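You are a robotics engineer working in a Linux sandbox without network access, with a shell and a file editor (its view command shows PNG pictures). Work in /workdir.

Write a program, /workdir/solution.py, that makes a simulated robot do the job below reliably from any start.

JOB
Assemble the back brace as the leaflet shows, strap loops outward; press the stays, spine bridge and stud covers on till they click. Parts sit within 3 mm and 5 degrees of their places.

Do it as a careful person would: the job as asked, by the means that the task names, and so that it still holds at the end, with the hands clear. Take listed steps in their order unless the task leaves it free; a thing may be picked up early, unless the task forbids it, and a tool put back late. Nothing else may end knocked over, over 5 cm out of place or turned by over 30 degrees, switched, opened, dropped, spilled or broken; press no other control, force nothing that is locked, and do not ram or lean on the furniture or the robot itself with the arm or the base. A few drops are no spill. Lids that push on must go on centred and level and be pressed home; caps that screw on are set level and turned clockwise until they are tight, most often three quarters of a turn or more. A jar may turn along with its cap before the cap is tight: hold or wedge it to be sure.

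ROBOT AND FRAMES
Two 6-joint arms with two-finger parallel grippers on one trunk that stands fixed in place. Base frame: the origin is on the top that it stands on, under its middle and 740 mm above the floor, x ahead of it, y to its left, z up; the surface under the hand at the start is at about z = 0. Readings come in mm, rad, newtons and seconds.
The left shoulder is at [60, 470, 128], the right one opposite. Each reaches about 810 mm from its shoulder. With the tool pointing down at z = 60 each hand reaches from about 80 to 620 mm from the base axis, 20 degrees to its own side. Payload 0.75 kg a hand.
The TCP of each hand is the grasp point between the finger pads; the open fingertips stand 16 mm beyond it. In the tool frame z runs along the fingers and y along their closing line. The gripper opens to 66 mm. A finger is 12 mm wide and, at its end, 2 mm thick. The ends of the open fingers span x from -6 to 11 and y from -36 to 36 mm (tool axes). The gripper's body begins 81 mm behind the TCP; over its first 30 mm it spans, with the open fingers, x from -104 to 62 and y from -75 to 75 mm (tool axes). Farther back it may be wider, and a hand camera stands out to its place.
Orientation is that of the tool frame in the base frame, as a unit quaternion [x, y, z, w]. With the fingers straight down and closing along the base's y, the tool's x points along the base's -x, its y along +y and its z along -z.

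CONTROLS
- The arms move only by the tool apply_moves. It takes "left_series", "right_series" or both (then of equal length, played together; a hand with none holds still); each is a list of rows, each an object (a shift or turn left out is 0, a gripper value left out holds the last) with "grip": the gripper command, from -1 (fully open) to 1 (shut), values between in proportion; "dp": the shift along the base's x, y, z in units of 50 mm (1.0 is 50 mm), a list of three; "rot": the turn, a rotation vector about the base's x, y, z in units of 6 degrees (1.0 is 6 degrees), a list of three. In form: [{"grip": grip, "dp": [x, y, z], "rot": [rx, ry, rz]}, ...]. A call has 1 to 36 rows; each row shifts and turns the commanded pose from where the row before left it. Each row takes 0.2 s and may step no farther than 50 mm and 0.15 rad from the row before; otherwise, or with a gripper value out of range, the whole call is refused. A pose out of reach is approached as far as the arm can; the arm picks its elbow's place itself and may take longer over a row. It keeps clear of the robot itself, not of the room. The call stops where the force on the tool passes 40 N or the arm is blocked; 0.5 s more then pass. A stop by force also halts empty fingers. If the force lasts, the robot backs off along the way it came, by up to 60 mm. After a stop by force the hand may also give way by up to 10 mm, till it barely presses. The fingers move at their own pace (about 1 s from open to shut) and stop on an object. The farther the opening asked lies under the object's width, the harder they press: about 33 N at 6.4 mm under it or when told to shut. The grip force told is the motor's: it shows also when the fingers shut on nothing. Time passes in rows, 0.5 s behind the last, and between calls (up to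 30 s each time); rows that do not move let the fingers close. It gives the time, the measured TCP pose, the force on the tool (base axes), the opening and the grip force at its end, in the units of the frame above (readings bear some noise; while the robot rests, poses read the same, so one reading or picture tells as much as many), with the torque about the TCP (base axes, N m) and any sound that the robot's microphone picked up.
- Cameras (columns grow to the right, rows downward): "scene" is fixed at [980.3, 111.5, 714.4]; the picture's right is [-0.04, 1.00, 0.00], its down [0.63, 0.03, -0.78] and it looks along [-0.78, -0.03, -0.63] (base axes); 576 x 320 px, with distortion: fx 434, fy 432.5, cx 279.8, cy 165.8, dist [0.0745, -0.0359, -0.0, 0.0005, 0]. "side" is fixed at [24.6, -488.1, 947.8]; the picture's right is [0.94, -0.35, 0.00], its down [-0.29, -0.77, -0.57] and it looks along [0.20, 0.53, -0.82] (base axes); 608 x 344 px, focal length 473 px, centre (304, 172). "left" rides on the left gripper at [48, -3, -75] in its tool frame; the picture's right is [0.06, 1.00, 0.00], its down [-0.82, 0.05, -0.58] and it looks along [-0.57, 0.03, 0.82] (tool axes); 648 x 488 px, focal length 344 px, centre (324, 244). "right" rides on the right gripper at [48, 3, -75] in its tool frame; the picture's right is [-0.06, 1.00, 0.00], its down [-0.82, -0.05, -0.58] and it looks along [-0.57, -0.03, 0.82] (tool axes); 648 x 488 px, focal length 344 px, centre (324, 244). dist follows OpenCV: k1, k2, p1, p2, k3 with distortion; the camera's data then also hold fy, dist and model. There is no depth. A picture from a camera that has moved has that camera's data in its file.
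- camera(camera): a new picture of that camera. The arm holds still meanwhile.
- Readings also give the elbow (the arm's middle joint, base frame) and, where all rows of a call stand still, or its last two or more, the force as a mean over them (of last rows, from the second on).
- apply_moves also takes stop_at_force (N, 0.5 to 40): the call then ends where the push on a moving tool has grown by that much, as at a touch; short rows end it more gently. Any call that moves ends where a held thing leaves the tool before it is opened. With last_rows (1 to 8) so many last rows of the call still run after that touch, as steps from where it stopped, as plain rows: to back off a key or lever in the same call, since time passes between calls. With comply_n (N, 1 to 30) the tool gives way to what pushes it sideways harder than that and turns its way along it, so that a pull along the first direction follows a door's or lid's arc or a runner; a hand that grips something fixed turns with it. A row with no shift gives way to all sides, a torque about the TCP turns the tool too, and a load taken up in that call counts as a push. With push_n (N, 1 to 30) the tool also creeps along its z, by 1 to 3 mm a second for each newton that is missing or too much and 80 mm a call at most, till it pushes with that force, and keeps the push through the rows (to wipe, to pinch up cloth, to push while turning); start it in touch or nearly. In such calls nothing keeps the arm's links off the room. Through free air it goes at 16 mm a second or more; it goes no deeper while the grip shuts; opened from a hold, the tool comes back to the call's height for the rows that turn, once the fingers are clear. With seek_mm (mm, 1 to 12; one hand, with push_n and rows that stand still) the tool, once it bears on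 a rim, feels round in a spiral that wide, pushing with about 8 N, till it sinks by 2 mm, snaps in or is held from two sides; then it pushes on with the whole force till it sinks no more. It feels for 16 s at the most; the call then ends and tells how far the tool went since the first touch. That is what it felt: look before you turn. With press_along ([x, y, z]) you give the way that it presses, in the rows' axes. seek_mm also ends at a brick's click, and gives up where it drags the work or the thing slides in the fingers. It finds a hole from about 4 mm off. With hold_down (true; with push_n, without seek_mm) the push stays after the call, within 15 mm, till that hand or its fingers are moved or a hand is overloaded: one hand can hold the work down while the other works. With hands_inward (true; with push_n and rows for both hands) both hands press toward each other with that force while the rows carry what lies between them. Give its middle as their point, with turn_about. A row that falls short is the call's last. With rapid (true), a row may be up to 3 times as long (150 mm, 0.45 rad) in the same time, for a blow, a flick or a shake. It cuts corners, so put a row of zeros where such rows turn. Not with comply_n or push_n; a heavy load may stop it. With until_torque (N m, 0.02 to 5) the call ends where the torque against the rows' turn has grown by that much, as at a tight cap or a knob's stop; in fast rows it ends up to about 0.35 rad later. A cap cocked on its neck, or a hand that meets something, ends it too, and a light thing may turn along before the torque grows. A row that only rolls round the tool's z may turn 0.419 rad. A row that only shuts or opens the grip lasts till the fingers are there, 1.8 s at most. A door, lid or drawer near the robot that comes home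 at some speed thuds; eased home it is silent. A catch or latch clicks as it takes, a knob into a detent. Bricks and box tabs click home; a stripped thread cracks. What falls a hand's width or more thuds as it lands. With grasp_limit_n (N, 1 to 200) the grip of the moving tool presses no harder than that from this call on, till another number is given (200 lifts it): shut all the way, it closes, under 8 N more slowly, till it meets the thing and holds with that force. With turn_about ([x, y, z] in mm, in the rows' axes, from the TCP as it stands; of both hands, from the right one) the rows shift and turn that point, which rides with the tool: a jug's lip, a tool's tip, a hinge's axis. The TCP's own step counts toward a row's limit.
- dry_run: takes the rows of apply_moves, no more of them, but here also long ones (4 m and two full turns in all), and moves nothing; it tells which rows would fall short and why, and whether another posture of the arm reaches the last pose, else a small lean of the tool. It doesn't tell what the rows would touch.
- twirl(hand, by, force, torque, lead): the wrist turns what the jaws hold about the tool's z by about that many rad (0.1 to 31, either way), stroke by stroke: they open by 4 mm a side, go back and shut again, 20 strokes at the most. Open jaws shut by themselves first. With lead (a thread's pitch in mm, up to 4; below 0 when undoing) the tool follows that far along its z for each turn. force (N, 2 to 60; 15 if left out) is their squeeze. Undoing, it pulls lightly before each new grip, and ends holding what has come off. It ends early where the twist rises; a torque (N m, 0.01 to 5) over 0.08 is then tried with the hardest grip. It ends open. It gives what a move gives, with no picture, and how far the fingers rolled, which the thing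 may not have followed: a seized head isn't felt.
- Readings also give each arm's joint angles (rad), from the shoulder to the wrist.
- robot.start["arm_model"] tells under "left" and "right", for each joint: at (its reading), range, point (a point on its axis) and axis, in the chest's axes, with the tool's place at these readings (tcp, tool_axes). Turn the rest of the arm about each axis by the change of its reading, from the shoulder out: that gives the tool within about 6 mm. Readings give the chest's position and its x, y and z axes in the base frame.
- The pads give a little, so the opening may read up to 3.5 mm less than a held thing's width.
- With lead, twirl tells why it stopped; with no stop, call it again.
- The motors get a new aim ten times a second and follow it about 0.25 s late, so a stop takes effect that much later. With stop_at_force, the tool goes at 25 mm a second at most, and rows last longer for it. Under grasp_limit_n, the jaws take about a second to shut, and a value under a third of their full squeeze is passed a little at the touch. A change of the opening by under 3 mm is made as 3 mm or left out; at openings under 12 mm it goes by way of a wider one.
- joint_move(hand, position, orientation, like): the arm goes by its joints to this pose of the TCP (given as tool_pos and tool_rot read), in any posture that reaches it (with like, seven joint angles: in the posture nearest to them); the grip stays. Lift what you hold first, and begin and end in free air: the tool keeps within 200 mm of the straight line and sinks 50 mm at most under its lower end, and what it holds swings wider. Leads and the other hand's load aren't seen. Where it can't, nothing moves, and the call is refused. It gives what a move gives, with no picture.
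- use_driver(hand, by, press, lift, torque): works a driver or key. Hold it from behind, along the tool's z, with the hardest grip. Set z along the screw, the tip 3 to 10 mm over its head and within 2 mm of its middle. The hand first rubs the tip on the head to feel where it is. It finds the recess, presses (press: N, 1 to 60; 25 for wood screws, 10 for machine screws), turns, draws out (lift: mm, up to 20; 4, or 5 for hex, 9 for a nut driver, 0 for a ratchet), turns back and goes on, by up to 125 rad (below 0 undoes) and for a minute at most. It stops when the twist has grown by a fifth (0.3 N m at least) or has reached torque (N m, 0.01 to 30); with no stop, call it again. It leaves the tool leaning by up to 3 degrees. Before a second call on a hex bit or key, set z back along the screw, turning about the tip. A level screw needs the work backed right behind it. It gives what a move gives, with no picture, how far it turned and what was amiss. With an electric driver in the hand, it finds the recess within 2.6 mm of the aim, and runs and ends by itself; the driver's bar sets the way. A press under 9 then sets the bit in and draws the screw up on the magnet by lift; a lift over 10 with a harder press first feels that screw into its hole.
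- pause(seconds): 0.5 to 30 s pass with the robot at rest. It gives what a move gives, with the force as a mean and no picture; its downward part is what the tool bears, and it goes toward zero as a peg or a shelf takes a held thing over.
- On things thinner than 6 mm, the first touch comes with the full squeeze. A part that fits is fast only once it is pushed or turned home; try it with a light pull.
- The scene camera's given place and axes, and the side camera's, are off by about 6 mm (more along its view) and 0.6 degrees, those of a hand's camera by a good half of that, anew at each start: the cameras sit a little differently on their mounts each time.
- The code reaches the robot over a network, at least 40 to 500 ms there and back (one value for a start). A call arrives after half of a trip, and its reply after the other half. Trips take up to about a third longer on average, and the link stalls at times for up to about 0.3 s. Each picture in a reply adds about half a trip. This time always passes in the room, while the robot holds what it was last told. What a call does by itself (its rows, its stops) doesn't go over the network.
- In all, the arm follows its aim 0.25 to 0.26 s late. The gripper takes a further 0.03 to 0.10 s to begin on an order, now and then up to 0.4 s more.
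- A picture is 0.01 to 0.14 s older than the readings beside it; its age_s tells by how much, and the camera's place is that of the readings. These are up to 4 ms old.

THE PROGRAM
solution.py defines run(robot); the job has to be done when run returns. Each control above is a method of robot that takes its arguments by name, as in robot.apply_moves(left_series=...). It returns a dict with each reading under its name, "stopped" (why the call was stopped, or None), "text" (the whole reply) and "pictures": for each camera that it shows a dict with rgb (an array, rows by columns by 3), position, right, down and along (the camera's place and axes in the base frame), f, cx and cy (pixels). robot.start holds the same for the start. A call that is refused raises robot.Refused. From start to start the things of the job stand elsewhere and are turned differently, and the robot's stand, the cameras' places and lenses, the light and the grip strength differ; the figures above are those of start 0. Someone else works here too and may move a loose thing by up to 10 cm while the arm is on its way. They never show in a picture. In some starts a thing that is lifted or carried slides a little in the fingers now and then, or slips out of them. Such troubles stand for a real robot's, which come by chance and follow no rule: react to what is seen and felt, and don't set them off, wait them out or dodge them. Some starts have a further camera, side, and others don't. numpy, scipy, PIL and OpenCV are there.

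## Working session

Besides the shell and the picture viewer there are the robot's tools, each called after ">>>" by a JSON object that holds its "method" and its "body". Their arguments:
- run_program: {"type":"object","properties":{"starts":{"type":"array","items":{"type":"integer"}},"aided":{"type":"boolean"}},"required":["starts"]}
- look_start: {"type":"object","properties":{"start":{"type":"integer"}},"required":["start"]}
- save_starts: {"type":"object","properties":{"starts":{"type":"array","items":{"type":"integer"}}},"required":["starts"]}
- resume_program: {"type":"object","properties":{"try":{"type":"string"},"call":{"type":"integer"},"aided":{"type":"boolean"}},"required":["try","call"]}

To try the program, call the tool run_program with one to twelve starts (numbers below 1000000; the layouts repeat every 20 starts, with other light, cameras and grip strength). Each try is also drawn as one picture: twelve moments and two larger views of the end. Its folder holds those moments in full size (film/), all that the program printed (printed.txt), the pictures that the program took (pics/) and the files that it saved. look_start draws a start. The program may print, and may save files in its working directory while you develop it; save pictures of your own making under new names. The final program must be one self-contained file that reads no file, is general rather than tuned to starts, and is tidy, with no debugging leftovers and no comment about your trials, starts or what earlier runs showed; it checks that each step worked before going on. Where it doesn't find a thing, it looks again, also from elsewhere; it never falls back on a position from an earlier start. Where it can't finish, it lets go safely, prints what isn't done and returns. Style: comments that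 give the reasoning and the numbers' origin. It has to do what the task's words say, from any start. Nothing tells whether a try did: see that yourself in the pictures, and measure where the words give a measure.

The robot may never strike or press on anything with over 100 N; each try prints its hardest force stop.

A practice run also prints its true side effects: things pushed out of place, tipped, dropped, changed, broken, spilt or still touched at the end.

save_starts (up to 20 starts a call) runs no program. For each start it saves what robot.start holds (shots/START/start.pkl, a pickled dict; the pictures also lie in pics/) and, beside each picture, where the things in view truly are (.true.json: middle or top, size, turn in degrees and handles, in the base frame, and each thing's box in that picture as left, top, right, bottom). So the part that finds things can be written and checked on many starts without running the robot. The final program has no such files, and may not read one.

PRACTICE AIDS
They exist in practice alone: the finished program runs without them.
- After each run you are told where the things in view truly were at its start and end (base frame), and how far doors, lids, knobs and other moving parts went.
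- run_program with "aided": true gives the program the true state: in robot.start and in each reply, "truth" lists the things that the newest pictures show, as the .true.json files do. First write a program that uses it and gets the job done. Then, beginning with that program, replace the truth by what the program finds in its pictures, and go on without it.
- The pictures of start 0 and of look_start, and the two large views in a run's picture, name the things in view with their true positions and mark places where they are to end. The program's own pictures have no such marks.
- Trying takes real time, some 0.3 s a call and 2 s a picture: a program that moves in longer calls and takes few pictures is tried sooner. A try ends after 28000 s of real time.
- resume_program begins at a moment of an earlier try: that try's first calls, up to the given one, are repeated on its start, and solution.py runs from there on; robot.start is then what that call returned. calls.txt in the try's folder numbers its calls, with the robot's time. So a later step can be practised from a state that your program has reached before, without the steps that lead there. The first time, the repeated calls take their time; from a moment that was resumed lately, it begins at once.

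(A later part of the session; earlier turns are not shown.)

```bash
cd /workdir && wc -l src/*.py dev/*.py && cat src/a_math.py src/b_shape.py src/c_parts.py
```

```text
   79 src/a_math.py
  105 src/b_shape.py
   30 src/c_parts.py
  190 src/d_view.py
   38 src/e_fingers.py
  303 src/f_arm.py
   65 src/g_find.py
   40 dev/ba.py
   40 dev/ba2.py
   30 dev/core.py
   59 dev/fitfinger.py
   34 dev/geo.py
   40 dev/kfit.py
   29 dev/kin.py
   47 dev/models.py
   19 dev/plot.py
   35 dev/pnp0.py
   44 dev/rec.py
   11 dev/replay.py
   13 dev/tpanel.py
 1251 total
import itertools

import cv2
import numpy as np
from scipy.optimize import nnls
from scipy.spatial import ConvexHull
from scipy.spatial.transform import Rotation

# ----------------------------------------------------------------------------------------------
# Poses.  Lengths are in mm and angles in rad; a pose is a 4 x 4 matrix.
# ----------------------------------------------------------------------------------------------

X, Y, Z = np.eye(3)
DEG = np.pi / 180


def unit(v):
    v = np.asarray(v, float)
    return v / np.maximum(np.linalg.norm(v, axis=-1, keepdims=True), 1e-12)


def wrap(angle, period=2 * np.pi):
    return (angle + period / 2) % period - period / 2


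def rot(vector):
    return cv2.Rodrigues(np.asarray(vector, float))[0]


def rotvec(matrix):
    return Rotation.from_matrix(matrix).as_rotvec()


def pose(position=(0, 0, 0), axes=None):
    T = np.eye(4)
    T[:3, 3] = position
    if axes is not None:
        T[:3, :3] = axes
    return T


def level(x, y, z, yaw=0.0):
    return pose((x, y, z), rot(Z * yaw))


def inv(T):
    return pose(-T[:3, :3].T @ T[:3, 3], T[:3, :3].T)


def apply(T, points):
    return np.asarray(points, float) @ T[:3, :3].T + T[:3, 3]


def nudged(T, step):
    """T shifted by step[:3] and turned about its own origin by step[3:], in the outer axes."""
    return pose(T[:3, 3] + step[:3], rot(step[3:]) @ T[:3, :3])


def gap(T, start):
    """The step for which nudged(start, step) is T."""
    return np.r_[T[:3, 3] - start[:3, 3], rotvec(T[:3, :3] @ start[:3, :3].T)]


def raised(T, height):
    return pose(T[:3, 3] + Z * height, T[:3, :3])


def yaw_of(T):
    return np.arctan2(T[1, 0], T[0, 0])


def tilt_of(T):
    return np.arccos(np.clip(T[2, 2], -1, 1))


def spread(*sigmas):
    """Covariance of a step from three standard deviations in mm and three in degrees."""
    return np.diag((np.array(sigmas, float) * [1, 1, 1, DEG, DEG, DEG]) ** 2)


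# ----------------------------------------------------------------------------------------------
# Shapes: edges to match against pictures, and convex solids that hide what lies behind them.
# ----------------------------------------------------------------------------------------------

# An edge is sought where a mix of red, green and blue falls from its inside to its outside.
# EITHER stands for a change of brightness in either direction.
BRIGHT, DARK, PURPLE, ORANGE, WHITE, GREY, EITHER = range(7)
MIXES = np.array([[0.33, 0.34, 0.33], [-0.33, -0.34, -0.33], [0.35, -1.0, 0.55],
                  [1.0, -0.6, -0.5], [0.0, 0.2, 0.8], [-0.9, 0.0, 0.9], [0.33, 0.34, 0.33]], np.float32)
EDGE_PITCH = 1.5  # mm between the points taken along an edge


def circle(radius, x=0.0, y=0.0, corners=24):
    angles = np.arange(corners) * 2 * np.pi / corners
    radius = radius / np.cos(np.pi / corners)  # puts the middles of the sides on the circle
    return np.c_[x + radius * np.cos(angles), y + radius * np.sin(angles)]


def rectangle(x0, x1, y0, y1):
    return np.array([[x0, y0], [x1, y0], [x1, y1], [x0, y1]], float)


def rounded(corners, radii, steps=4):
    """A convex outline with its corners rounded."""
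    corners = np.asarray(corners, float)
    points = []
    for i, radius in enumerate(radii):
        a, b = unit(corners[i - 1] - corners[i]), unit(corners[(i + 1) % len(radii)] - corners[i])
        if not radius:
            points.append(corners[i])
            continue
        centre = corners[i] + unit(a + b) * radius / np.sin(np.arccos(a @ b) / 2)
        first = np.arctan2(a[0], -a[1])
        for angle in first + np.linspace(0, np.pi - np.arccos(a @ b), steps + 1):
            points.append(centre + radius * np.array([np.cos(angle), np.sin(angle)]))
    return np.array(points)


class Shape:
    """Outlines run anticlockwise seen from above; z = 0 is the underside."""

    def __init__(self):
        self.rows = []
        self.solids = []
        self.corners = []

    def edge(self, a, b, face, other, outward, mix, crease=-1):
        """An edge between two faces.  It shows as part of the contour where just one of them faces
        the camera, and where both do only if a mix for such a crease is given."""
        count = max(1, int(np.linalg.norm(b - a) / EDGE_PITCH + 0.37))
        share = (np.arange(count) + 0.5)[:, None] / count
        rest = np.r_[unit(b - a), face, other, outward, mix, crease]
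        self.rows.append(np.c_[a + share * (b - a), np.tile(rest, (count, 1))])

    def solid(self, points):
        planes = ConvexHull(points).equations
        self.solids.append(planes[np.unique(planes.round(3), axis=0, return_index=True)[1]])
        self.corners.append(np.asarray(points, float))

    def loft(self, rings, mix, crease=-1, hides=True, upright=True):
        """A solid through rings of (height, outline), from the bottom up."""
        rings = [np.c_[outline, np.full(len(outline), z)] for z, outline in rings]
        if hides:
            self.solid(np.vstack(rings))
        if mix is None:
            return
        count = len(rings[0])
        along = np.roll(rings[0], -1, 0) - rings[0]
        outward = unit(np.cross(along, Z))
        sides = [unit(np.cross(along, high - low)) for low, high in zip(rings, rings[1:])]
        faces = [np.tile(-Z, (count, 1))] + sides + [np.tile(Z, (count, 1))]
        for k, ring in enumerate(rings):
            for i in range(count):
                self.edge(ring[i], ring[(i + 1) % count], faces[k + 1][i], faces[k][i], outward[i],
                          mix, crease if k == len(sides) else -1)
                if upright and k < len(sides):
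                    self.edge(ring[i], rings[k + 1][i], sides[k][i - 1], sides[k][i],
                              unit(outward[i - 1] + outward[i]), mix)

    def prism(self, outline, low, high, mix, **options):
        self.loft([(low, outline), (high, outline)], mix, **options)

    def rim(self, outline, z, mix, crease=None, hole=False):
        """The border of an upper face, or of a hole in one."""
        ring = np.c_[outline, np.full(len(outline), z)]
        for a, b in zip(ring, np.roll(ring, -1, 0)):
            outward = unit(np.cross(b - a, Z)) * (-1 if hole else 1)
            self.edge(a, b, Z, outward, outward, mix, mix if crease is None else crease)

    def finish(self):
        """Drops the edges along which one solid merely joins another."""
        rows = np.vstack(self.rows)
        keep = np.ones(len(rows), bool)
        for planes in self.solids:
            here = (rows[:, :3] @ planes[:, :3].T + planes[:, 3]).max(1)
            beyond = ((rows[:, :3] + 0.3 * rows[:, 12:15]) @ planes[:, :3].T + planes[:, 3]).max(1)
            on_side = (np.abs(rows[:, :3] @ planes[:, :3].T + planes[:, 3])
                       + 9 * (np.abs(planes[:, 2]) > 0.9)).min(1) < 0.05
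            keep &= ~((beyond < 0.01) & (on_side | (here < -0.05)))
        rows = rows[keep]
        self.point, self.along, self.face, self.other, self.outward = np.split(rows[:, :15], 5, 1)
        self.mix, self.crease = rows[:, 15:].astype(int).T
        return self

# ----------------------------------------------------------------------------------------------
# The kit.  Sizes were measured in close pictures of the hand cameras.  The world frame has its
# origin on the table under the panel's post, with x along the spine toward the panel's longer end.
# ----------------------------------------------------------------------------------------------

BOARD_TOP, RAIL_TOP, PANEL_TOP = 9.0, 17.0, 12.5
STUD_X, STUD_Y, STUD_HEIGHT = 60.0, 90.0, 25.0
POST_HEIGHT = 16.0
PIN_X, PIN_TOP = 31.0, 14.0
VENTS = np.array([[16.0 * i, y] for y in (-32, 32) for i in range(-3, 4)])


def mirrored(half, radii):
    return rounded(half + [(x, -y) for x, y in half[::-1]], radii + radii[::-1])


def panel_shape():
    shape = Shape()
    outline = mirrored([(-98, -39.5), (-82, -112), (78, -112), (112.4, -33.7)], [30, 16, 16, 30])
    shape.rim(outline, PANEL_TOP, GREY, crease=BRIGHT)
    for x, y in VENTS:
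        shape.rim(circle(2.83, x, y, 12), PANEL_TOP, WHITE, hole=True)
    for x in (-STUD_X, STUD_X):
        for y in (-STUD_Y, STUD_Y):
            shape.prism(circle(3.5, x, y, 12), PANEL_TOP, PANEL_TOP + STUD_HEIGHT, None)
    shape.prism(rectangle(-3.5, 3.5, -3.5, 3.5), PANEL_TOP, PANEL_TOP + POST_HEIGHT, None)
    return shape.finish()


PANEL = panel_shape()
```

```bash
cd /workdir && cat src/d_view.py src/e_fingers.py src/g_find.py
```

```text
# ----------------------------------------------------------------------------------------------
# Pictures: projecting shapes, and fitting their poses to the edges that are seen.
# ----------------------------------------------------------------------------------------------

class View:
    """A picture of a hand camera with the camera's pose."""

    def __init__(self, picture, camera):
        self.rgb = picture["rgb"]
        self.smooth = cv2.GaussianBlur(self.rgb.astype(np.float32), (0, 0), 0.7)
        self.size = np.array(self.rgb.shape[1::-1])
        self.f = picture["f"]
        self.centre = np.array([picture["cx"], picture["cy"]]) - 0.5  # pixel centres are whole numbers
        self.camera = camera
        self.free = np.ones(self.rgb.shape[:2], bool)  # where the hand itself hides nothing

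    def project(self, points, camera=None):
        local = apply(inv(self.camera if camera is None else camera), points)
        return local[..., :2] / np.maximum(local[..., 2:], 1.0) * self.f + self.centre

    def rays(self, pixels):
        flat = (np.asarray(pixels, float) - self.centre) / self.f
        return np.concatenate([flat, np.ones_like(flat[..., :1])], -1) @ self.camera[:3, :3].T

    def on_plane(self, pixels, z):
        rays = self.rays(pixels)
        return self.camera[:3, 3] + rays * (z - self.camera[2, 3]) / np.minimum(rays[..., 2:], -1e-3)

    def shows(self, pixels, margin=3):
        inside = ((pixels > margin) & (pixels < self.size - 1 - margin)).all(-1)
        at = np.clip(np.rint(pixels), 0, self.size - 1).astype(int)
        return inside & self.free[at[..., 1], at[..., 0]]

    def colours(self, pixels):
        pixels = np.asarray(pixels, np.float32)
        flat = pixels.reshape(-1, pixels.shape[-2], 2)
        values = cv2.remap(self.smooth, flat, None, cv2.INTER_LINEAR, borderMode=cv2.BORDER_REPLICATE)
        return values.reshape(pixels.shape[:-1] + (3,))


def hidden(points, eye, shape, T, margin=0.0):
    """Which points lie behind the shape at pose T, taken wider by the margin."""
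    points, eye = apply(inv(T), points), apply(inv(T), eye)
    result = np.zeros(len(points), bool)
    for planes in shape.solids:
        offset = planes[:, 3] - margin * np.hypot(planes[:, 0], planes[:, 1])
        first = planes[:, :3] @ eye + offset
        rate = (points - eye) @ planes[:, :3].T
        with np.errstate(divide="ignore", invalid="ignore"):
            crossing = -first / rate
        enter = np.where(rate < 0, crossing, 0).max(1)
        leave = np.where(rate >= 0, crossing, 1).min(1)
        result |= enter < np.minimum(leave, 1)
    return result


class Edges:
    """The points on the edges of some bodies, (shape, pose) each, that a view should show."""

    def __init__(self, view, bodies, others=(), camera=None):
        camera = view.camera if camera is None else camera
        eye = camera[:3, 3]
        columns = []
        for number, (shape, T) in enumerate(bodies):
            sight = unit(apply(inv(T), eye) - shape.point)
            face, other = (sight * shape.face).sum(1), (sight * shape.other).sum(1)
            # A crease counts only where the face below it is seen broadly enough to tell the two apart.
            crease = (face > 0) & (other > np.where(shape.crease == shape.mix, 0, 0.2)) & (shape.crease >= 0)
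            index = np.flatnonzero(crease | (face * other < 0))
            point = apply(T, shape.point[index])
            keep = view.shows(view.project(point, camera)) & ((point - eye) @ camera[:3, 2] > 20)
            index, point = index[keep], point[keep]
            along, outward = shape.along[index] @ T[:3, :3].T, shape.outward[index] @ T[:3, :3].T
            probe = point + 0.4 * outward + 0.3 * T[:3, 2]
            keep = ~hidden(probe, eye, shape, T)
            for body in list(bodies[:number]) + list(bodies[number + 1:]) + list(others):
                if keep.any():
                    keep[keep] = ~hidden(probe[keep], eye, *body, margin=1.2)
            mix = np.where(crease[index], shape.crease[index], shape.mix[index])
            columns.append(np.c_[point, along, outward, mix, np.full(len(mix), number), index][keep])
        rows = np.vstack(columns)
        pixel = view.project(rows[:, :3], camera)
        tangent = view.project(rows[:, :3] + 0.1 * rows[:, 3:6], camera) - pixel
        normal = unit(tangent[:, ::-1] * [1, -1])
        aside = view.project(rows[:, :3] + 0.1 * rows[:, 6:9], camera) - pixel
        normal *= np.sign((normal * aside).sum(1))[:, None]
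        # Points that crowd into the same few pixels would only repeat one another.
        cells = np.c_[np.floor(pixel / 3), np.rint(normal * 1.2), rows[:, 9]]
        keep = np.sort(np.unique(cells, axis=0, return_index=True)[1])
        self.point, self.pixel, self.normal = rows[keep, :3], pixel[keep], normal[keep]
        self.mix, self.body, self.index = rows[keep, 9:].astype(int).T

    def __len__(self):
        return len(self.point)

    def search(self, view, reach):
        """How steeply each point's mix falls at each whole pixel within reach along its normal."""
        steps = np.arange(-reach - 1, reach + 2)
        line = self.pixel[:, None] + steps[:, None] * self.normal[:, None]
        tangent = (self.normal[:, ::-1] * [1, -1])[:, None]
        colours = sum(view.colours(line + side * tangent) for side in (-1.0, 0.0, 1.0)) / 3
        values = (colours * MIXES[self.mix][:, None]).sum(-1)
        slope = (values[:, :-2] - values[:, 2:]) / 2
        slope = np.where((self.mix == EITHER)[:, None], np.abs(slope), slope)
        self.steps = steps[1:-1]
        self.slope = np.where(view.shows(line[:, 1:-1], 0), slope, 0)
        # Peaks, placed between the pixels by a parabola.
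        before, at, after = self.slope[:, :-2], self.slope[:, 1:-1], self.slope[:, 2:]
        peak = (at >= before) & (at > after) & (at > 1.5) & (before != 0) & (after != 0)
        self.peak_at = self.steps[1:-1] + 0.5 * (before - after) / np.minimum(before - 2 * at + after, -1e-6)
        self.peak_height = np.where(peak, at, 0)

    def match(self, shift, width):
        """The likeliest peak for each point if it is expected `shift` pixels out: miss and weight."""
        miss = self.peak_at - shift[:, None]
        score = self.peak_height ** 0.7 * np.exp(-0.5 * (miss / (1.5 * width + 0.5)) ** 2)
        rows, best = np.arange(len(self)), score.argmax(1)
        height = self.peak_height[rows, best]
        miss = np.where(height > 0, miss[rows, best], 99.0)
        return miss, height ** 2 / (height ** 2 + 25) / (1 + (miss / width) ** 2) ** 2

    def rates(self, view, pivot, camera):
        """Pixels along the normals for each mm and rad of a step of the bodies about the pivot."""
        local = apply(inv(camera), self.point)
        depth = local[:, 2:]
        pull = np.c_[self.normal, -(self.normal * local[:, :2]).sum(1, keepdims=True) / depth] * view.f / depth
        pull = pull @ camera[:3, :3].T
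        return np.c_[pull, np.cross(self.point - pivot, pull)]


class Fit:
    """The pose of a rigid group of bodies that suits both the views and what was known before.

    bodies are (shape, pose in the group); guess and covariance describe the group's pose."""

    NOISE = 0.7  # px; edges are found to 0.15 px, but neighbouring points share their errors

    def __init__(self, views, bodies, guess, covariance, others=()):
        self.pose, self.covariance = guess, covariance
        self.count, self.support, self.seen = 0, 0.0, 0
        self.prior = np.linalg.inv(covariance)
        step = np.zeros(6)
        for number, widths in enumerate(((4, 3, 2), (2, 1.3, 1), (1, 0.7, 0.6, 0.6))):
            placed = [(shape, self.pose @ T) for shape, T in bodies]
            sets = [(view, Edges(view, placed, others)) for view in views]
            sets = [(view, edges) for view, edges in sets if len(edges)]
            if not sets:
                return
            rates = [edges.rates(view, self.pose[:3, 3], view.camera) for view, edges in sets]
            doubt = np.sqrt(np.max([((J @ covariance) * J).sum(1).mean() for J in rates]))
            for view, edges in sets:
                edges.search(view, int(np.clip(3.5 * doubt + 4, 6, 60)) if number == 0 else 6)
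            here = gap(self.pose, guess)
            step = self.scan(sets, rates, covariance) if number == 0 and doubt > 1 else np.zeros(6)
            for width in widths:
                matches = [edges.match(J @ step, width * min(1, doubt / 2 + 0.5) if width > 1 else width)
                           for (_, edges), J in zip(sets, rates)]
                miss, weight = (np.concatenate(column) for column in zip(*matches))
                J = np.vstack(rates)
                scaled = J.T * weight / max(self.NOISE, width / 2) ** 2
                self.information = scaled @ J
                step = step + np.linalg.solve(self.information + self.prior, scaled @ miss - self.prior @ (here + step))
            self.pose = nudged(self.pose, step)
        self.covariance = np.linalg.inv(self.information + self.prior)
        self.sets, self.miss, self.weight = sets, miss, weight
        self.count, self.seen = len(miss), int((np.abs(miss) < 1.2).sum())
        self.support = self.seen / self.count

    def scan(self, sets, rates, covariance):
        """Tries steps all over the range of doubt, so that the fit starts at the right edges."""
        J = np.vstack(rates)
        root = np.linalg.cholesky(covariance)
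        _, gain, axes = np.linalg.svd(J @ root / np.sqrt(len(J)), full_matrices=False)
        basis = root @ axes.T  # one standard deviation each; they move the edges by `gain` pixels
        random = np.random.default_rng(0)
        best, radius = np.zeros((1, len(gain))), np.full(len(gain), 1.3)
        for blur in np.geomspace(max(1.2, gain[0] / 4), 1.2, 3):
            trials = np.repeat(best, 1500 // len(best), 0)
            trials = np.vstack([best, trials + random.normal(size=trials.shape) * radius])
            score = -0.004 * len(J) * (trials ** 2).sum(1)
            for (_, edges), rate in zip(sets, rates):
                near = np.exp(-0.5 * ((edges.steps[:, None, None] - edges.peak_at) / blur) ** 2)
                table = (near * edges.peak_height / (edges.peak_height + 8)).max(2)
                at = np.rint(trials @ (rate @ basis).T).astype(int) - edges.steps[0]
                score += table[np.clip(at, 0, len(table) - 1), np.arange(len(edges))].sum(1)
            best = trials[np.argsort(-score)[:10]]
            radius = np.minimum(radius * 0.7, blur / np.maximum(gain, 1e-6))
        return basis @ best[0]


# ----------------------------------------------------------------------------------------------
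# The fingers in the hand camera's picture.
# ----------------------------------------------------------------------------------------------

# A finger's contour as its camera sees it: tool x, distance outside half the opening, tool z.  It
# runs down the back of the finger, across the tip and up the pad (measured by the parallax between
# several openings; the tip is 16 mm beyond the TCP, as the robot's data say).
FINGER = np.array([[19.5, 26.2, -39.6], [8.55, 1.8, 16], [8.6, 0.05, 16], [-1.2, 0, 15.8], [-18, 4.6, -29.6]])
# The round root of the finger, which fills the sides of the picture when the jaws are nearly shut.
FINGER_ROOT = np.array([[29, 8, -49.3], [29, 60, -49.3], [10, 60, -62], [10, 8, -62]])
TIP = np.array([3.7, 0, 16])  # middle between the two fingertips, in the tool frame


def finger_points(points, opening, side):
    return (points + Y * opening / 2) * [1, side, 1]


def finger_shape(opening):
    shape = Shape()
    for side in (-1, 1):
        line = finger_points(FINGER, opening, side)
        for a, b, outward in zip(line, line[1:], (X, X, -side * Y, -side * Y)):
            shape.edge(a, b, -Z, Z, outward, DARK)
    return shape.finish()


def free_of_fingers(view, mount, opening):
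    """The pixels that the fingers leave free; mount is the camera's pose in the tool frame."""
    covered = np.zeros(view.free.shape, np.uint8)
    for side in (-1, 1):
        line = view.project(finger_points(FINGER, opening, side), mount)
        back, pad = (line[i] + 1500 * unit(line[i] - line[j]) for i, j in ((0, 1), (4, 3)))
        root = view.project(finger_points(FINGER_ROOT, opening, side), mount)
        for outline in (np.vstack([back, line, pad, [pad + [side * 2000, 0]]]), root):
            cv2.fillPoly(covered, [np.rint(outline).astype(np.int32)], 1)
    return cv2.dilate(covered, np.ones((7, 7), np.uint8)) == 0

# ----------------------------------------------------------------------------------------------
# Finding things that may lie anywhere.
# ----------------------------------------------------------------------------------------------

def dark_spots(view):
    """Where small round spots lie at the panel's height that hold less blue than their surroundings."""
    blue = np.log(view.smooth[..., 2] + 8)
    spots = []
    for size in (1.6, 2.6, 4.2):  # px; a vent is 5 to 16 px wide from 400 to 120 mm
        inner = cv2.GaussianBlur(blue, (0, 0), size * 0.6)
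        ring = np.rint(circle(2.6 * size, corners=10)).astype(int)
        depth = np.min([np.roll(inner, (y, x), (0, 1)) for x, y in ring], 0) - inner
        rows, columns = np.nonzero((depth > 0.08) & (depth == cv2.dilate(depth, np.ones((7, 7)))) & view.free)
        spots += [(depth[r, c], c, r) for r, c in zip(rows, columns)]
    found = []
    for _, column, row in sorted(spots, reverse=True):
        point = view.on_plane([column, row], PANEL_TOP)
        if np.linalg.norm(point - view.camera[:3, 3]) < 520 and all(np.hypot(*(point[:2] - p)) > 6 for p in found):
            found.append(point[:2])
    return np.array(found[:120]).reshape(-1, 2)


def panel_guesses(view):
    """Camera poses in the world frame under which the panel's two rows of vents meet such spots."""
    spots = dark_spots(view) @ [1, 1j]
    vents = VENTS @ [1, 1j]
    ranked = {}
    for a, b in itertools.permutations(spots, 2):
        if abs(abs(b - a) / 32 - 1) > 0.14:  # a tilt of some degrees changes the scale so much
            continue
        for first in vents[:5]:
            scale, centre = (b - a) / 32, a - first * (b - a) / 32
            for limit in (6, 4, 3):
                distance = np.abs(spots - (centre + scale * vents)[:, None])
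                met = distance.min(1) < limit
                if met.sum() < 6:
                    break
                scale, centre = np.polyfit(vents[met], spots[distance.argmin(1)[met]], 1)
            else:
                if min(met[:7].sum(), met[7:].sum()) >= 2:
                    key = (round(centre.real / 8), round(centre.imag / 8), round(np.angle(scale) / 0.3))
                    ranked[key] = met.sum(), VENTS[met], spots[distance.argmin(1)[met]]
    guesses = []
    for _, model, seen in sorted(ranked.values(), key=lambda entry: -entry[0])[:5]:
        pixels = view.project(np.c_[seen.real, seen.imag, np.full(len(seen), PANEL_TOP)])
        lens = np.array([[view.f, 0, view.centre[0]], [0, view.f, view.centre[1]], [0, 0, 1]])
        for sign in (1, -1):  # the vents look the same from either end
            points = np.c_[sign * model, np.full(len(model), PANEL_TOP)]
            scale, centre = np.polyfit(sign * model @ [1, 1j], seen, 1)
            rough = inv(view.camera) @ level(centre.real, centre.imag, 0, np.angle(scale))
            turn, shift = cv2.solvePnPRefineLM(points, pixels, lens, None, rotvec(rough[:3, :3]), rough[:3, 3].copy())
            guesses.append(inv(pose(shift.ravel(), rot(turn))))
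    return guesses


def find_panel(view):
    """The panel's fit in a view of an arm that is not yet calibrated, and the camera's pose."""
    best = None
    for camera in panel_guesses(view):
        if np.linalg.norm(camera[2, :3] - view.camera[2, :3]) > 12 * DEG:
            continue
        fit, camera = view.arm.sight(view, [(PANEL, np.eye(4))], guess=(camera, spread(1, 1, 4, 1.5, 1.5, 1)))
        if fit.seen > 120 and fit.support > 0.65 and (best is None or fit.support > best[0].support):
            best = fit, camera
    return best
```

```bash
cd /workdir && cat src/f_arm.py dev/core.py dev/tpanel.py dev/rec.py
```

```text
# ----------------------------------------------------------------------------------------------
# An arm: its kinematics, what its readings get wrong, and moves that allow for its friction.
# ----------------------------------------------------------------------------------------------

DOWN = np.diag([-1.0, 1.0, -1.0])  # fingers straight down, closing along y
FULL_OPENING = 66.0
WRIST_REACH = 566.0  # shoulder to wrist; the controller stretches the arm to about 575
ROW_SHIFT, ROW_TURN = 35.0, 0.14  # below the 50 mm and 0.15 rad that a row may step
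# A moving joint trails its command by its friction over its stiffness, and all rest a little off
# it for their weight (rad, shoulder to wrist; read off slow sweeps to and fro).
FRICTION = np.array([4.5, 11.5, 7.0, 4.0, 2.5, 5.0]) / 1000
DROOP = np.array([0.0, 0.039, 0.033, 0.1, 0.05, 0.0]) / 1000  # rad for each mm of the gripper's lever


def orthonormal(columns):
    left, _, right = np.linalg.svd(np.transpose(columns))
    return left @ right


def leaning(yaw=0.0, pitch=0.0):
    """Tool axes, turned by yaw from DOWN, with the fingertips swung away from the camera by pitch."""
    return rot(Z * yaw) @ rot(-Y * pitch) @ DOWN


def turning(axes, points, about):
    """The step of a pose at `about` for a unit turn round each axis: one column each."""
    return np.vstack([np.cross(axes, about - points).T, np.transpose(axes)])


def shifting(pivot, about):
    """Turns a step of a body about the pivot into the same step about another point."""
    return np.c_[np.eye(6, 3), turning(np.eye(3), pivot, about)]


class Chain:
    """The six joints as robot.start["arm_model"] gives them."""

    def __init__(self, model, chest):
        self.used = [i for i, (low, high) in enumerate(model["range"]) if low < high]
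        self.at, self.range, self.points, self.axes = (
            np.array(model[key], float)[self.used] for key in ("at", "range", "point", "axis"))
        self.points, self.axes = self.points + chest, unit(self.axes)
        self.tool = pose(np.add(model["tcp"], chest), orthonormal(model["tool_axes"]))
        self.shoulder = self.points[1]
        self.wrist = apply(inv(self.tool), self.points[4])

    def forward(self, joints):
        """The tool's pose, and each joint's axis and a point on it."""
        T, axes, points = np.eye(4), np.empty((6, 3)), np.empty((6, 3))
        for i, (axis, point) in enumerate(zip(self.axes, self.points)):
            axes[i], points[i] = T[:3, :3] @ axis, apply(T, point)
            turn = rot(axis * (joints[i] - self.at[i]))
            T = T @ pose(point - turn @ point, turn)
        return T @ self.tool, axes, points

    def inverse(self, target, joints):
        """Newton's method from the given joints on."""
        for _ in range(40):
            T, axes, points = self.forward(joints)
            step = np.linalg.solve(turning(axes, points, T[:3, 3]), gap(target, T))
            largest = np.abs(step).max()
            joints = joints + step * min(1, 0.4 / max(largest, 1e-9))
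            if largest < 1e-4:
                break
        return joints

    def stretch(self, target):
        return np.linalg.norm(apply(target, self.wrist) - self.shoulder)

    def posture(self, target):
        """The joints that reach the pose with the elbow up, or None."""
        if not 170 < self.stretch(target) < WRIST_REACH:
            return None
        out, now = apply(target, self.wrist) - self.shoulder, self.points[4] - self.shoulder
        swing = wrap(np.arctan2(out[1], out[0]) - np.arctan2(now[1], now[0]))
        joints = self.at + np.eye(6)[0] * swing * self.axes[0, 2]
        T, axes, _ = self.forward(joints)
        joints[5] += wrap(yaw_of(target) - yaw_of(T)) * np.sign(axes[5, 2])
        joints = self.inverse(target, joints)
        joints[5] = wrap(joints[5])
        free = (joints > self.range[:, 0] + 0.12) & (joints < self.range[:, 1] - 0.12)
        return joints if free.all() and joints[4] > 0.3 else None


class Arm:
    """Poses are true ones, in the frame in which the panel is located, unless they are called read."""

    # Unknown at the start: the joints' zeros (the robot's data give 2 to 6 degrees in all), where
    # the arm stands from the panel, and what the fingers leave open about the camera's mount.
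    PRIOR = np.diag(1 / np.r_[(np.array([0.1, 1.5, 1.5, 3.0, 2.5, 3.0]) * DEG) ** 2,
                              np.diag(spread(40, 40, 6, 0.4, 0.4, 6)), np.diag(spread(0.4, 0.4, 0.6, 0.2, 0.2, 0.2))])
    UNEXPLAINED = spread(0.2, 0.2, 0.2, 0.06, 0.06, 0.06)  # of the camera's pose, once these are known

    def __init__(self, robot, hand):
        self.robot, self.hand = robot, hand
        self.side = 1 if hand == "left" else -1
        start = robot.start
        self.chain = Chain(start["arm_model"][hand], np.array(start["chest position"]))
        self.base = np.eye(4)  # the robot's base frame in the world frame, roughly
        self.errors, self.covariance = np.zeros(18), np.linalg.inv(self.PRIOR)
        self.sightings = []
        self.joints = self.chain.at
        self.note(start)
        self.asked_opening = self.opening
        self.find_mount(start["pictures"].get(hand) or robot.camera(camera=hand)["pictures"][hand])
        self.drift, self.friction = np.zeros(6), FRICTION
        self.take_aim()

    # Readings and their errors.

    def note(self, reply):
        read = pose(reply[self.hand + "_tool_pos"], Rotation.from_quat(reply[self.hand + "_tool_rot"]).as_matrix())
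        self.joints = self.chain.inverse(read, np.array(reply[self.hand + "_joint angles"])[self.chain.used])
        self.opening = reply[self.hand + "_grip_width"]
        self.force = np.array(reply[self.hand + "_force"])
        self.reply = reply

    def stand(self):
        shoulder = pose(self.chain.shoulder)
        return nudged(self.base @ shoulder, self.errors[6:12]) @ inv(shoulder)

    def tool(self, joints=None):
        return self.stand() @ self.chain.forward((self.joints if joints is None else joints) + self.errors[:6])[0]

    def rates(self, joints, about):
        """The step of a pose that rides with the tool at `about`, for a unit turn of each joint."""
        _, axes, points = self.chain.forward(joints + self.errors[:6])
        stand = self.stand()
        return turning(axes @ stand[:3, :3].T, apply(stand, points), about)

    def solve(self, target, near=None):
        """The readings at which the tool truly has that pose."""
        target = inv(self.stand()) @ target
        if near is not None:
            return self.chain.inverse(target, near + self.errors[:6]) - self.errors[:6]
        joints = self.chain.posture(target)
        return None if joints is None else joints - self.errors[:6]

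    def stretch(self, target):
        return self.chain.stretch(inv(self.stand()) @ target)

    # The camera.

    def find_mount(self, picture):
        """The camera's true pose on the gripper, from where it sees the fingers."""
        camera = pose(picture["position"], orthonormal([picture[key] for key in ("right", "down", "along")]))
        self.read_mount = inv(self.chain.forward(self.joints)[0]) @ camera
        guess = inv(self.read_mount)
        lever = shifting(np.zeros(3), guess[:3, 3])
        fit = Fit([View(picture, np.eye(4))], [(finger_shape(self.opening), np.eye(4))], guess,
                  lever @ spread(2.2, 2.2, 4.5, 0.35, 0.35, 0.35) @ lever.T)
        self.finger_mount = inv(fit.pose)

    def camera(self, joints):
        """The camera's pose, and its step for each of the unknown errors."""
        tool = self.tool(joints)
        camera = tool @ nudged(self.finger_mount, self.errors[12:])
        about = camera[:3, 3]
        stand = shifting(apply(self.stand(), self.chain.shoulder), about)
        return camera, np.c_[self.rates(joints, about), stand, np.kron(np.eye(2), tool[:3, :3])]

    def look(self):
        picture = self.robot.camera(camera=self.hand)["pictures"][self.hand]
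        camera = pose(picture["position"], orthonormal([picture[key] for key in ("right", "down", "along")]))
        joints = self.chain.inverse(camera @ inv(self.read_mount), self.joints)
        view = View(picture, self.camera(joints)[0])
        view.arm, view.joints, view.opening = self, joints, self.opening
        view.free = free_of_fingers(view, self.finger_mount, self.opening)
        return view

    def sight(self, view, bodies, others=(), guess=None):
        """Fits fixed bodies, given in the world frame, to a view.  Returns the fit and the camera's
        pose that it implies.  A guess is a camera pose and its covariance about the world's origin."""
        camera, rates = self.camera(view.joints)
        if guess is None:
            lever = shifting(camera[:3, 3], np.zeros(3))
            guess = camera, lever @ (rates @ self.covariance @ rates.T + 2 * self.UNEXPLAINED) @ lever.T
        view.camera = guess[0]
        fit = Fit([view], bodies, np.eye(4), guess[1], others)
        view.camera = camera
        return fit, inv(fit.pose) @ guess[0]

    def learn(self, view, fit, camera):
        """Adds a sighting and solves for the errors again, from all sightings so far."""
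        lever = shifting(camera[:3, 3], np.zeros(3))
        information = lever.T @ fit.information @ lever
        information = np.linalg.solve(np.eye(6) + information @ self.UNEXPLAINED, information)
        self.sightings.append((view.joints, camera, information))
        for _ in range(4):
            normal, pull = self.PRIOR.copy(), -self.PRIOR @ self.errors
            for joints, seen, information in self.sightings:
                expected, rates = self.camera(joints)
                miss = gap(seen, expected)
                weight = 1 if seen is camera and _ < 2 else 1 / (1 + miss @ information @ miss / 20)
                normal += weight * rates.T @ information @ rates
                pull += weight * rates.T @ information @ miss
            self.covariance = np.linalg.inv(normal)
            self.errors = self.errors + self.covariance @ pull
        view.camera = self.camera(view.joints)[0]

    # Moving.

    def sag(self, joints):
        """How far each joint rests off its command, for the weight that hangs from it."""
        return self.drift - DROOP * self.rates(joints, apply(self.tool(joints), -120 * Z))[2]

    def take_aim(self):
        """Rows count from the commanded pose, which is unknown at the start and after a stop.  A
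        move by joints to where the arm stands anyway sets it."""
        self.command = self.joints - self.sag(self.joints)
        self.aim = self.chain.forward(self.command)[0]
        like = np.zeros(7)
        like[self.chain.used] = self.command
        self.note(self.robot.joint_move(hand=self.hand, position=list(self.aim[:3, 3]), like=list(like),
                                        orientation=list(Rotation.from_matrix(self.aim[:3, :3]).as_quat())))

    def send(self, commands, opening=None, rest=1, shift=ROW_SHIFT, **options):
        """Takes the commanded joints through the given ones.  Tells whether it got to the end."""
        rows = []
        for command in commands:
            step = gap(self.chain.forward(command)[0], self.aim)
            turn = max(np.linalg.norm(step[3:]), np.abs(command - self.command).max())
            count = int(max(np.linalg.norm(step[:3]) / shift, turn / ROW_TURN) * 1.1) + 1
            for joints in np.linspace(self.command, command, count + 1)[1:]:
                aim = self.chain.forward(joints)[0]
                step = gap(aim, self.aim)
                rows.append({"dp": list(step[:3] / 50), "rot": list(step[3:] / (6 * DEG))})
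                self.aim = aim
            self.command = command
        rows += [{} for _ in range(rest)]
        if opening is not None:
            self.asked_opening = opening
            rows[0]["grip"] = 1 - 2 * opening / FULL_OPENING
        for first in range(0, len(rows), 36):
            self.note(self.robot.apply_moves(**{self.hand + "_series": rows[first:first + 36]}, **options))
            if self.reply["stopped"]:
                self.take_aim()
                return False
        return True

    def follow(self, path, **options):
        """Takes the readings through the given joints: each command leads by its joint's friction."""
        commands, before = [], self.joints
        for joints in path:
            went, before = joints - before, joints
            commands.append(joints - self.sag(joints) + self.friction * np.clip(went / (0.3 * FRICTION), -1, 1))
        done = self.send(commands, **options)
        if done:
            miss = np.clip(self.joints - path[-1], -0.008, 0.008) * (np.abs(went) > 2 * FRICTION)
            self.drift = self.drift + 0.15 * miss
            self.friction = np.clip(self.friction - 0.1 * miss * np.sign(went), FRICTION / 2, FRICTION * 2)
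        return done

    def straight(self, target, pitch=20.0):
        """Joints along the straight line from the tool to the target."""
        start, path = self.tool(), [self.joints]
        step = gap(target, start)
        count = int(np.linalg.norm(step[:3]) / pitch) + 1
        for share in np.arange(1, count + 1) / count:
            path.append(self.solve(nudged(start, step * share), path[-1]))
        return path[1:]

    def slide(self, target, **options):
        return self.follow(self.straight(target), **options)

    def miss(self, target, point):
        return apply(target, point) - apply(self.tool(), point)

    def sink(self, depth, target=None, point=TIP, gain=0.5):
        """A short step down, steering a point of the tool toward its place in the target pose.

        Going down keeps shoulder, elbow and wrist sliding, so they follow small corrections; the
        controller scatters their aims by half a millimetre, hence the gain.  The other joints
        stand still, and are taken across their play only where they are out."""
        now = self.tool()
        rates = self.rates(self.joints, apply(now, point))
        across = unit(rates[:3, 0])
        miss = np.zeros(3) if target is None else self.miss(target, point) * [1, 1, 0]
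        shift = gain * (miss - across * (miss @ across)) - Z * depth
        change = np.linalg.solve(rates, np.r_[shift, 0, 0, 0])
        command = self.command + change
        turns = np.zeros(6)
        if abs(miss @ across) > 0.25:
            turns[0] = miss @ across / np.linalg.norm(rates[:3, 0])
        yaw = 0 if target is None else gap(target, now)[5] - turns[0] * rates[5, 0]
        if abs(yaw) > 0.25 * DEG:
            turns[5] = yaw / rates[5, 5]
        still = [0, 3, 5]
        turns += change * (np.abs(change) > 0.001)
        command[still] = (self.joints - self.sag(self.joints) + turns + 0.8 * self.friction * np.sign(turns))[still]
        return self.send([command], shift=2.0)

    def settle(self, target, point=TIP, steps=4, opening=None):
        """Comes down on the target in steps of 2.5 mm."""
        final = self.solve(target, self.joints)
        above = self.solve(raised(target, 2.5 * steps), final)
        self.follow([self.solve(raised(target, 2.5 * steps + 14), above)], opening=opening, rest=0)
        self.follow([above], shift=6.0)
        for left in range(steps, 0, -1):
            self.sink(max(1.6, -self.miss(target, point)[2] / left), target, point, 0.8 if left == steps else 0.5)
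            if self.miss(target, point)[2] > -0.8:
                break
        return self.miss(target, point)
import json
import glob,os
for _f in [os.path.basename(p)[:-3] for p in sorted(glob.glob('/workdir/src/*.py'))]: exec(compile(open(f'/workdir/src/{_f}.py').read(),f'/workdir/src/{_f}.py','exec'))
def loadview(path):
    j=json.load(open(path[:-4]+'.json')); j['rgb']=cv2.imread(path)[:,:,::-1].copy()
    U,_,V=np.linalg.svd(np.array([j['right'],j['down'],j['along']]).T)
    v=View(j,pose(j['position'],U@V)); v.path=path; return v
def draw(view,fits,s=2):
    im=cv2.resize(view.rgb[:,:,::-1],None,fx=s,fy=s,interpolation=cv2.INTER_CUBIC)
    im[~cv2.resize(view.free.astype(np.uint8),None,fx=s,fy=s,interpolation=cv2.INTER_NEAREST).astype(bool),0]+=40
    for f in fits:
        if not f.count: continue
        k=0
        for v,e in f.sets:
            if v is view:
                for p,m in zip(e.pixel,f.miss[k:k+len(e)]):
                    cv2.circle(im,tuple(int(round(a)) for a in((p+0.5)*s-0.5)*16),16,(0,255,0) if abs(m)<0.6 else (255,255,0) if abs(m)<1.2 else (0,0,255),-1,cv2.LINE_AA,4)
            k+=len(e)
    return im
def nominal_mount(h):
    s=1 if h=='left' else -1
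    return pose((47.9,-3*s,-74.5),rot(Z*-s*3.45*DEG)@rot(Y*-35*DEG)@np.array([[0,-1,0],[1,0,0],[0,0,1.]]))
def fit_mount(views,h,opening=66.):
    M=nominal_mount(h); vs=[]
    import copy
    for v in views: u=copy.copy(v); u.camera=np.eye(4); vs.append(u)
    # tool pose in the camera frame
    T=inv(M); A=np.eye(6); t=T[:3,3]; A[:3,3:]=-np.array([[0,-t[2],t[1]],[t[2],0,-t[0]],[-t[1],t[0],0]])
    f=Fit(vs,[(finger_shape(opening),np.eye(4))],T,A@spread(2.2,2.2,4.5,.35,.35,.35)@A.T)
    return inv(f.pose),f
import sys,pickle,time; sys.path.insert(0,'dev')
from core import *
np.set_printoptions(precision=2,suppress=True,linewidth=200)
class Fake:
    def __init__(s,st): s.start=st
    def joint_move(s,**k): return s.start
    def camera(s,camera): return s.start
for n in range(20):
    st=pickle.load(open(f'shots/{n}/start.pkl','rb'))
    for h in('left','right'):
        a=Arm(Fake(st),h); v=a.look(); t=time.time(); r=find_panel(v); sp=len(dark_spots(v))
        if r is None: print(n,h,sp,'none',len(panel_guesses(v))); continue
        P=v.camera@inv(r[1]); print(n,h,sp,r[0].count,round(r[0].support,2),P[:3,3],rotvec(P[:3,:3])/DEG,round(time.time()-t,1))
import pickle, numpy as np
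from scipy.spatial.transform import Rotation as Rot
class Rec:
    """records every call (without pixels) to log.pkl"""
    def __init__(s,robot):
        s._r=robot; s.start=robot.start; s.Refused=robot.Refused; s._f=open('log.pkl','wb'); s.n=0
        s._put('start',{},robot.start)
    def _put(s,name,kw,r):
        r=dict(r); r['pictures']={c:{k:v for k,v in p.items() if k!='rgb'} for c,p in r.get('pictures',{}).items()}
        pickle.dump((name,kw,r),s._f); s._f.flush()
    def __getattr__(s,name):
        f=getattr(s._r,name)
        def call(**kw):
            s.n+=1
            r=f(**kw); s._put(name,kw,r); return r
        return call
def load(d):
    out=[]; f=open(d+'/log.pkl','rb')
    while True:
        try: out.append(pickle.load(f))
        except (EOFError,pickle.UnpicklingError): return out
DOWN=np.array([[-1.,0,0],[0,1,0],[0,0,-1]])
def ori(yaw=0,pitch=0,roll=0):
    return Rot.from_euler('ZYX',[yaw,-pitch,roll],degrees=True).as_matrix()@DOWN
class Simple:
    def __init__(s,robot):
        s.robot=Rec(robot); s.r=robot.start
        s.cmd={h:s.pose(h) for h in('left','right')}; s.yaw={'left':[0,0,0],'right':[0,0,0]}
    def pose(s,h): return np.array(s.r[h+'_tool_pos']),Rot.from_quat(s.r[h+'_tool_rot']).as_matrix()
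    def go(s,h,p,ypr=None,grip=None,step=30,**kw):
        p0,R0=s.cmd[h]; y0=np.array(s.yaw[h],float); y1=y0 if ypr is None else np.array(ypr,float)
        d=np.array(p)-p0
        n=int(max(1,np.ceil(np.linalg.norm(d)/step),np.ceil(np.linalg.norm(y1-y0)/7)))
        rows=[]
        for i in range(n):
            R=ori(*(y0+(y1-y0)*(i+1)/n)); w=Rot.from_matrix(R@R0.T).as_rotvec(); R0=R
            rows.append({'dp':list(d/n/50),'rot':list(w/np.radians(6))})
            if grip is not None: rows[-1]['grip']=grip
        s.r=s.robot.apply_moves(**{h+'_series':rows},**kw); s.cmd[h]=(np.array(p,float),R0); s.yaw[h]=y1
        if s.r['stopped']: print('STOP',s.r['stopped'])
        return s.r
    def grip(s,h,g):
        s.r=s.robot.apply_moves(**{h+'_series':[{'grip':g}]}); return s.r
    def pic(s,h): return s.robot.camera(camera=h)['pictures'][h]
```

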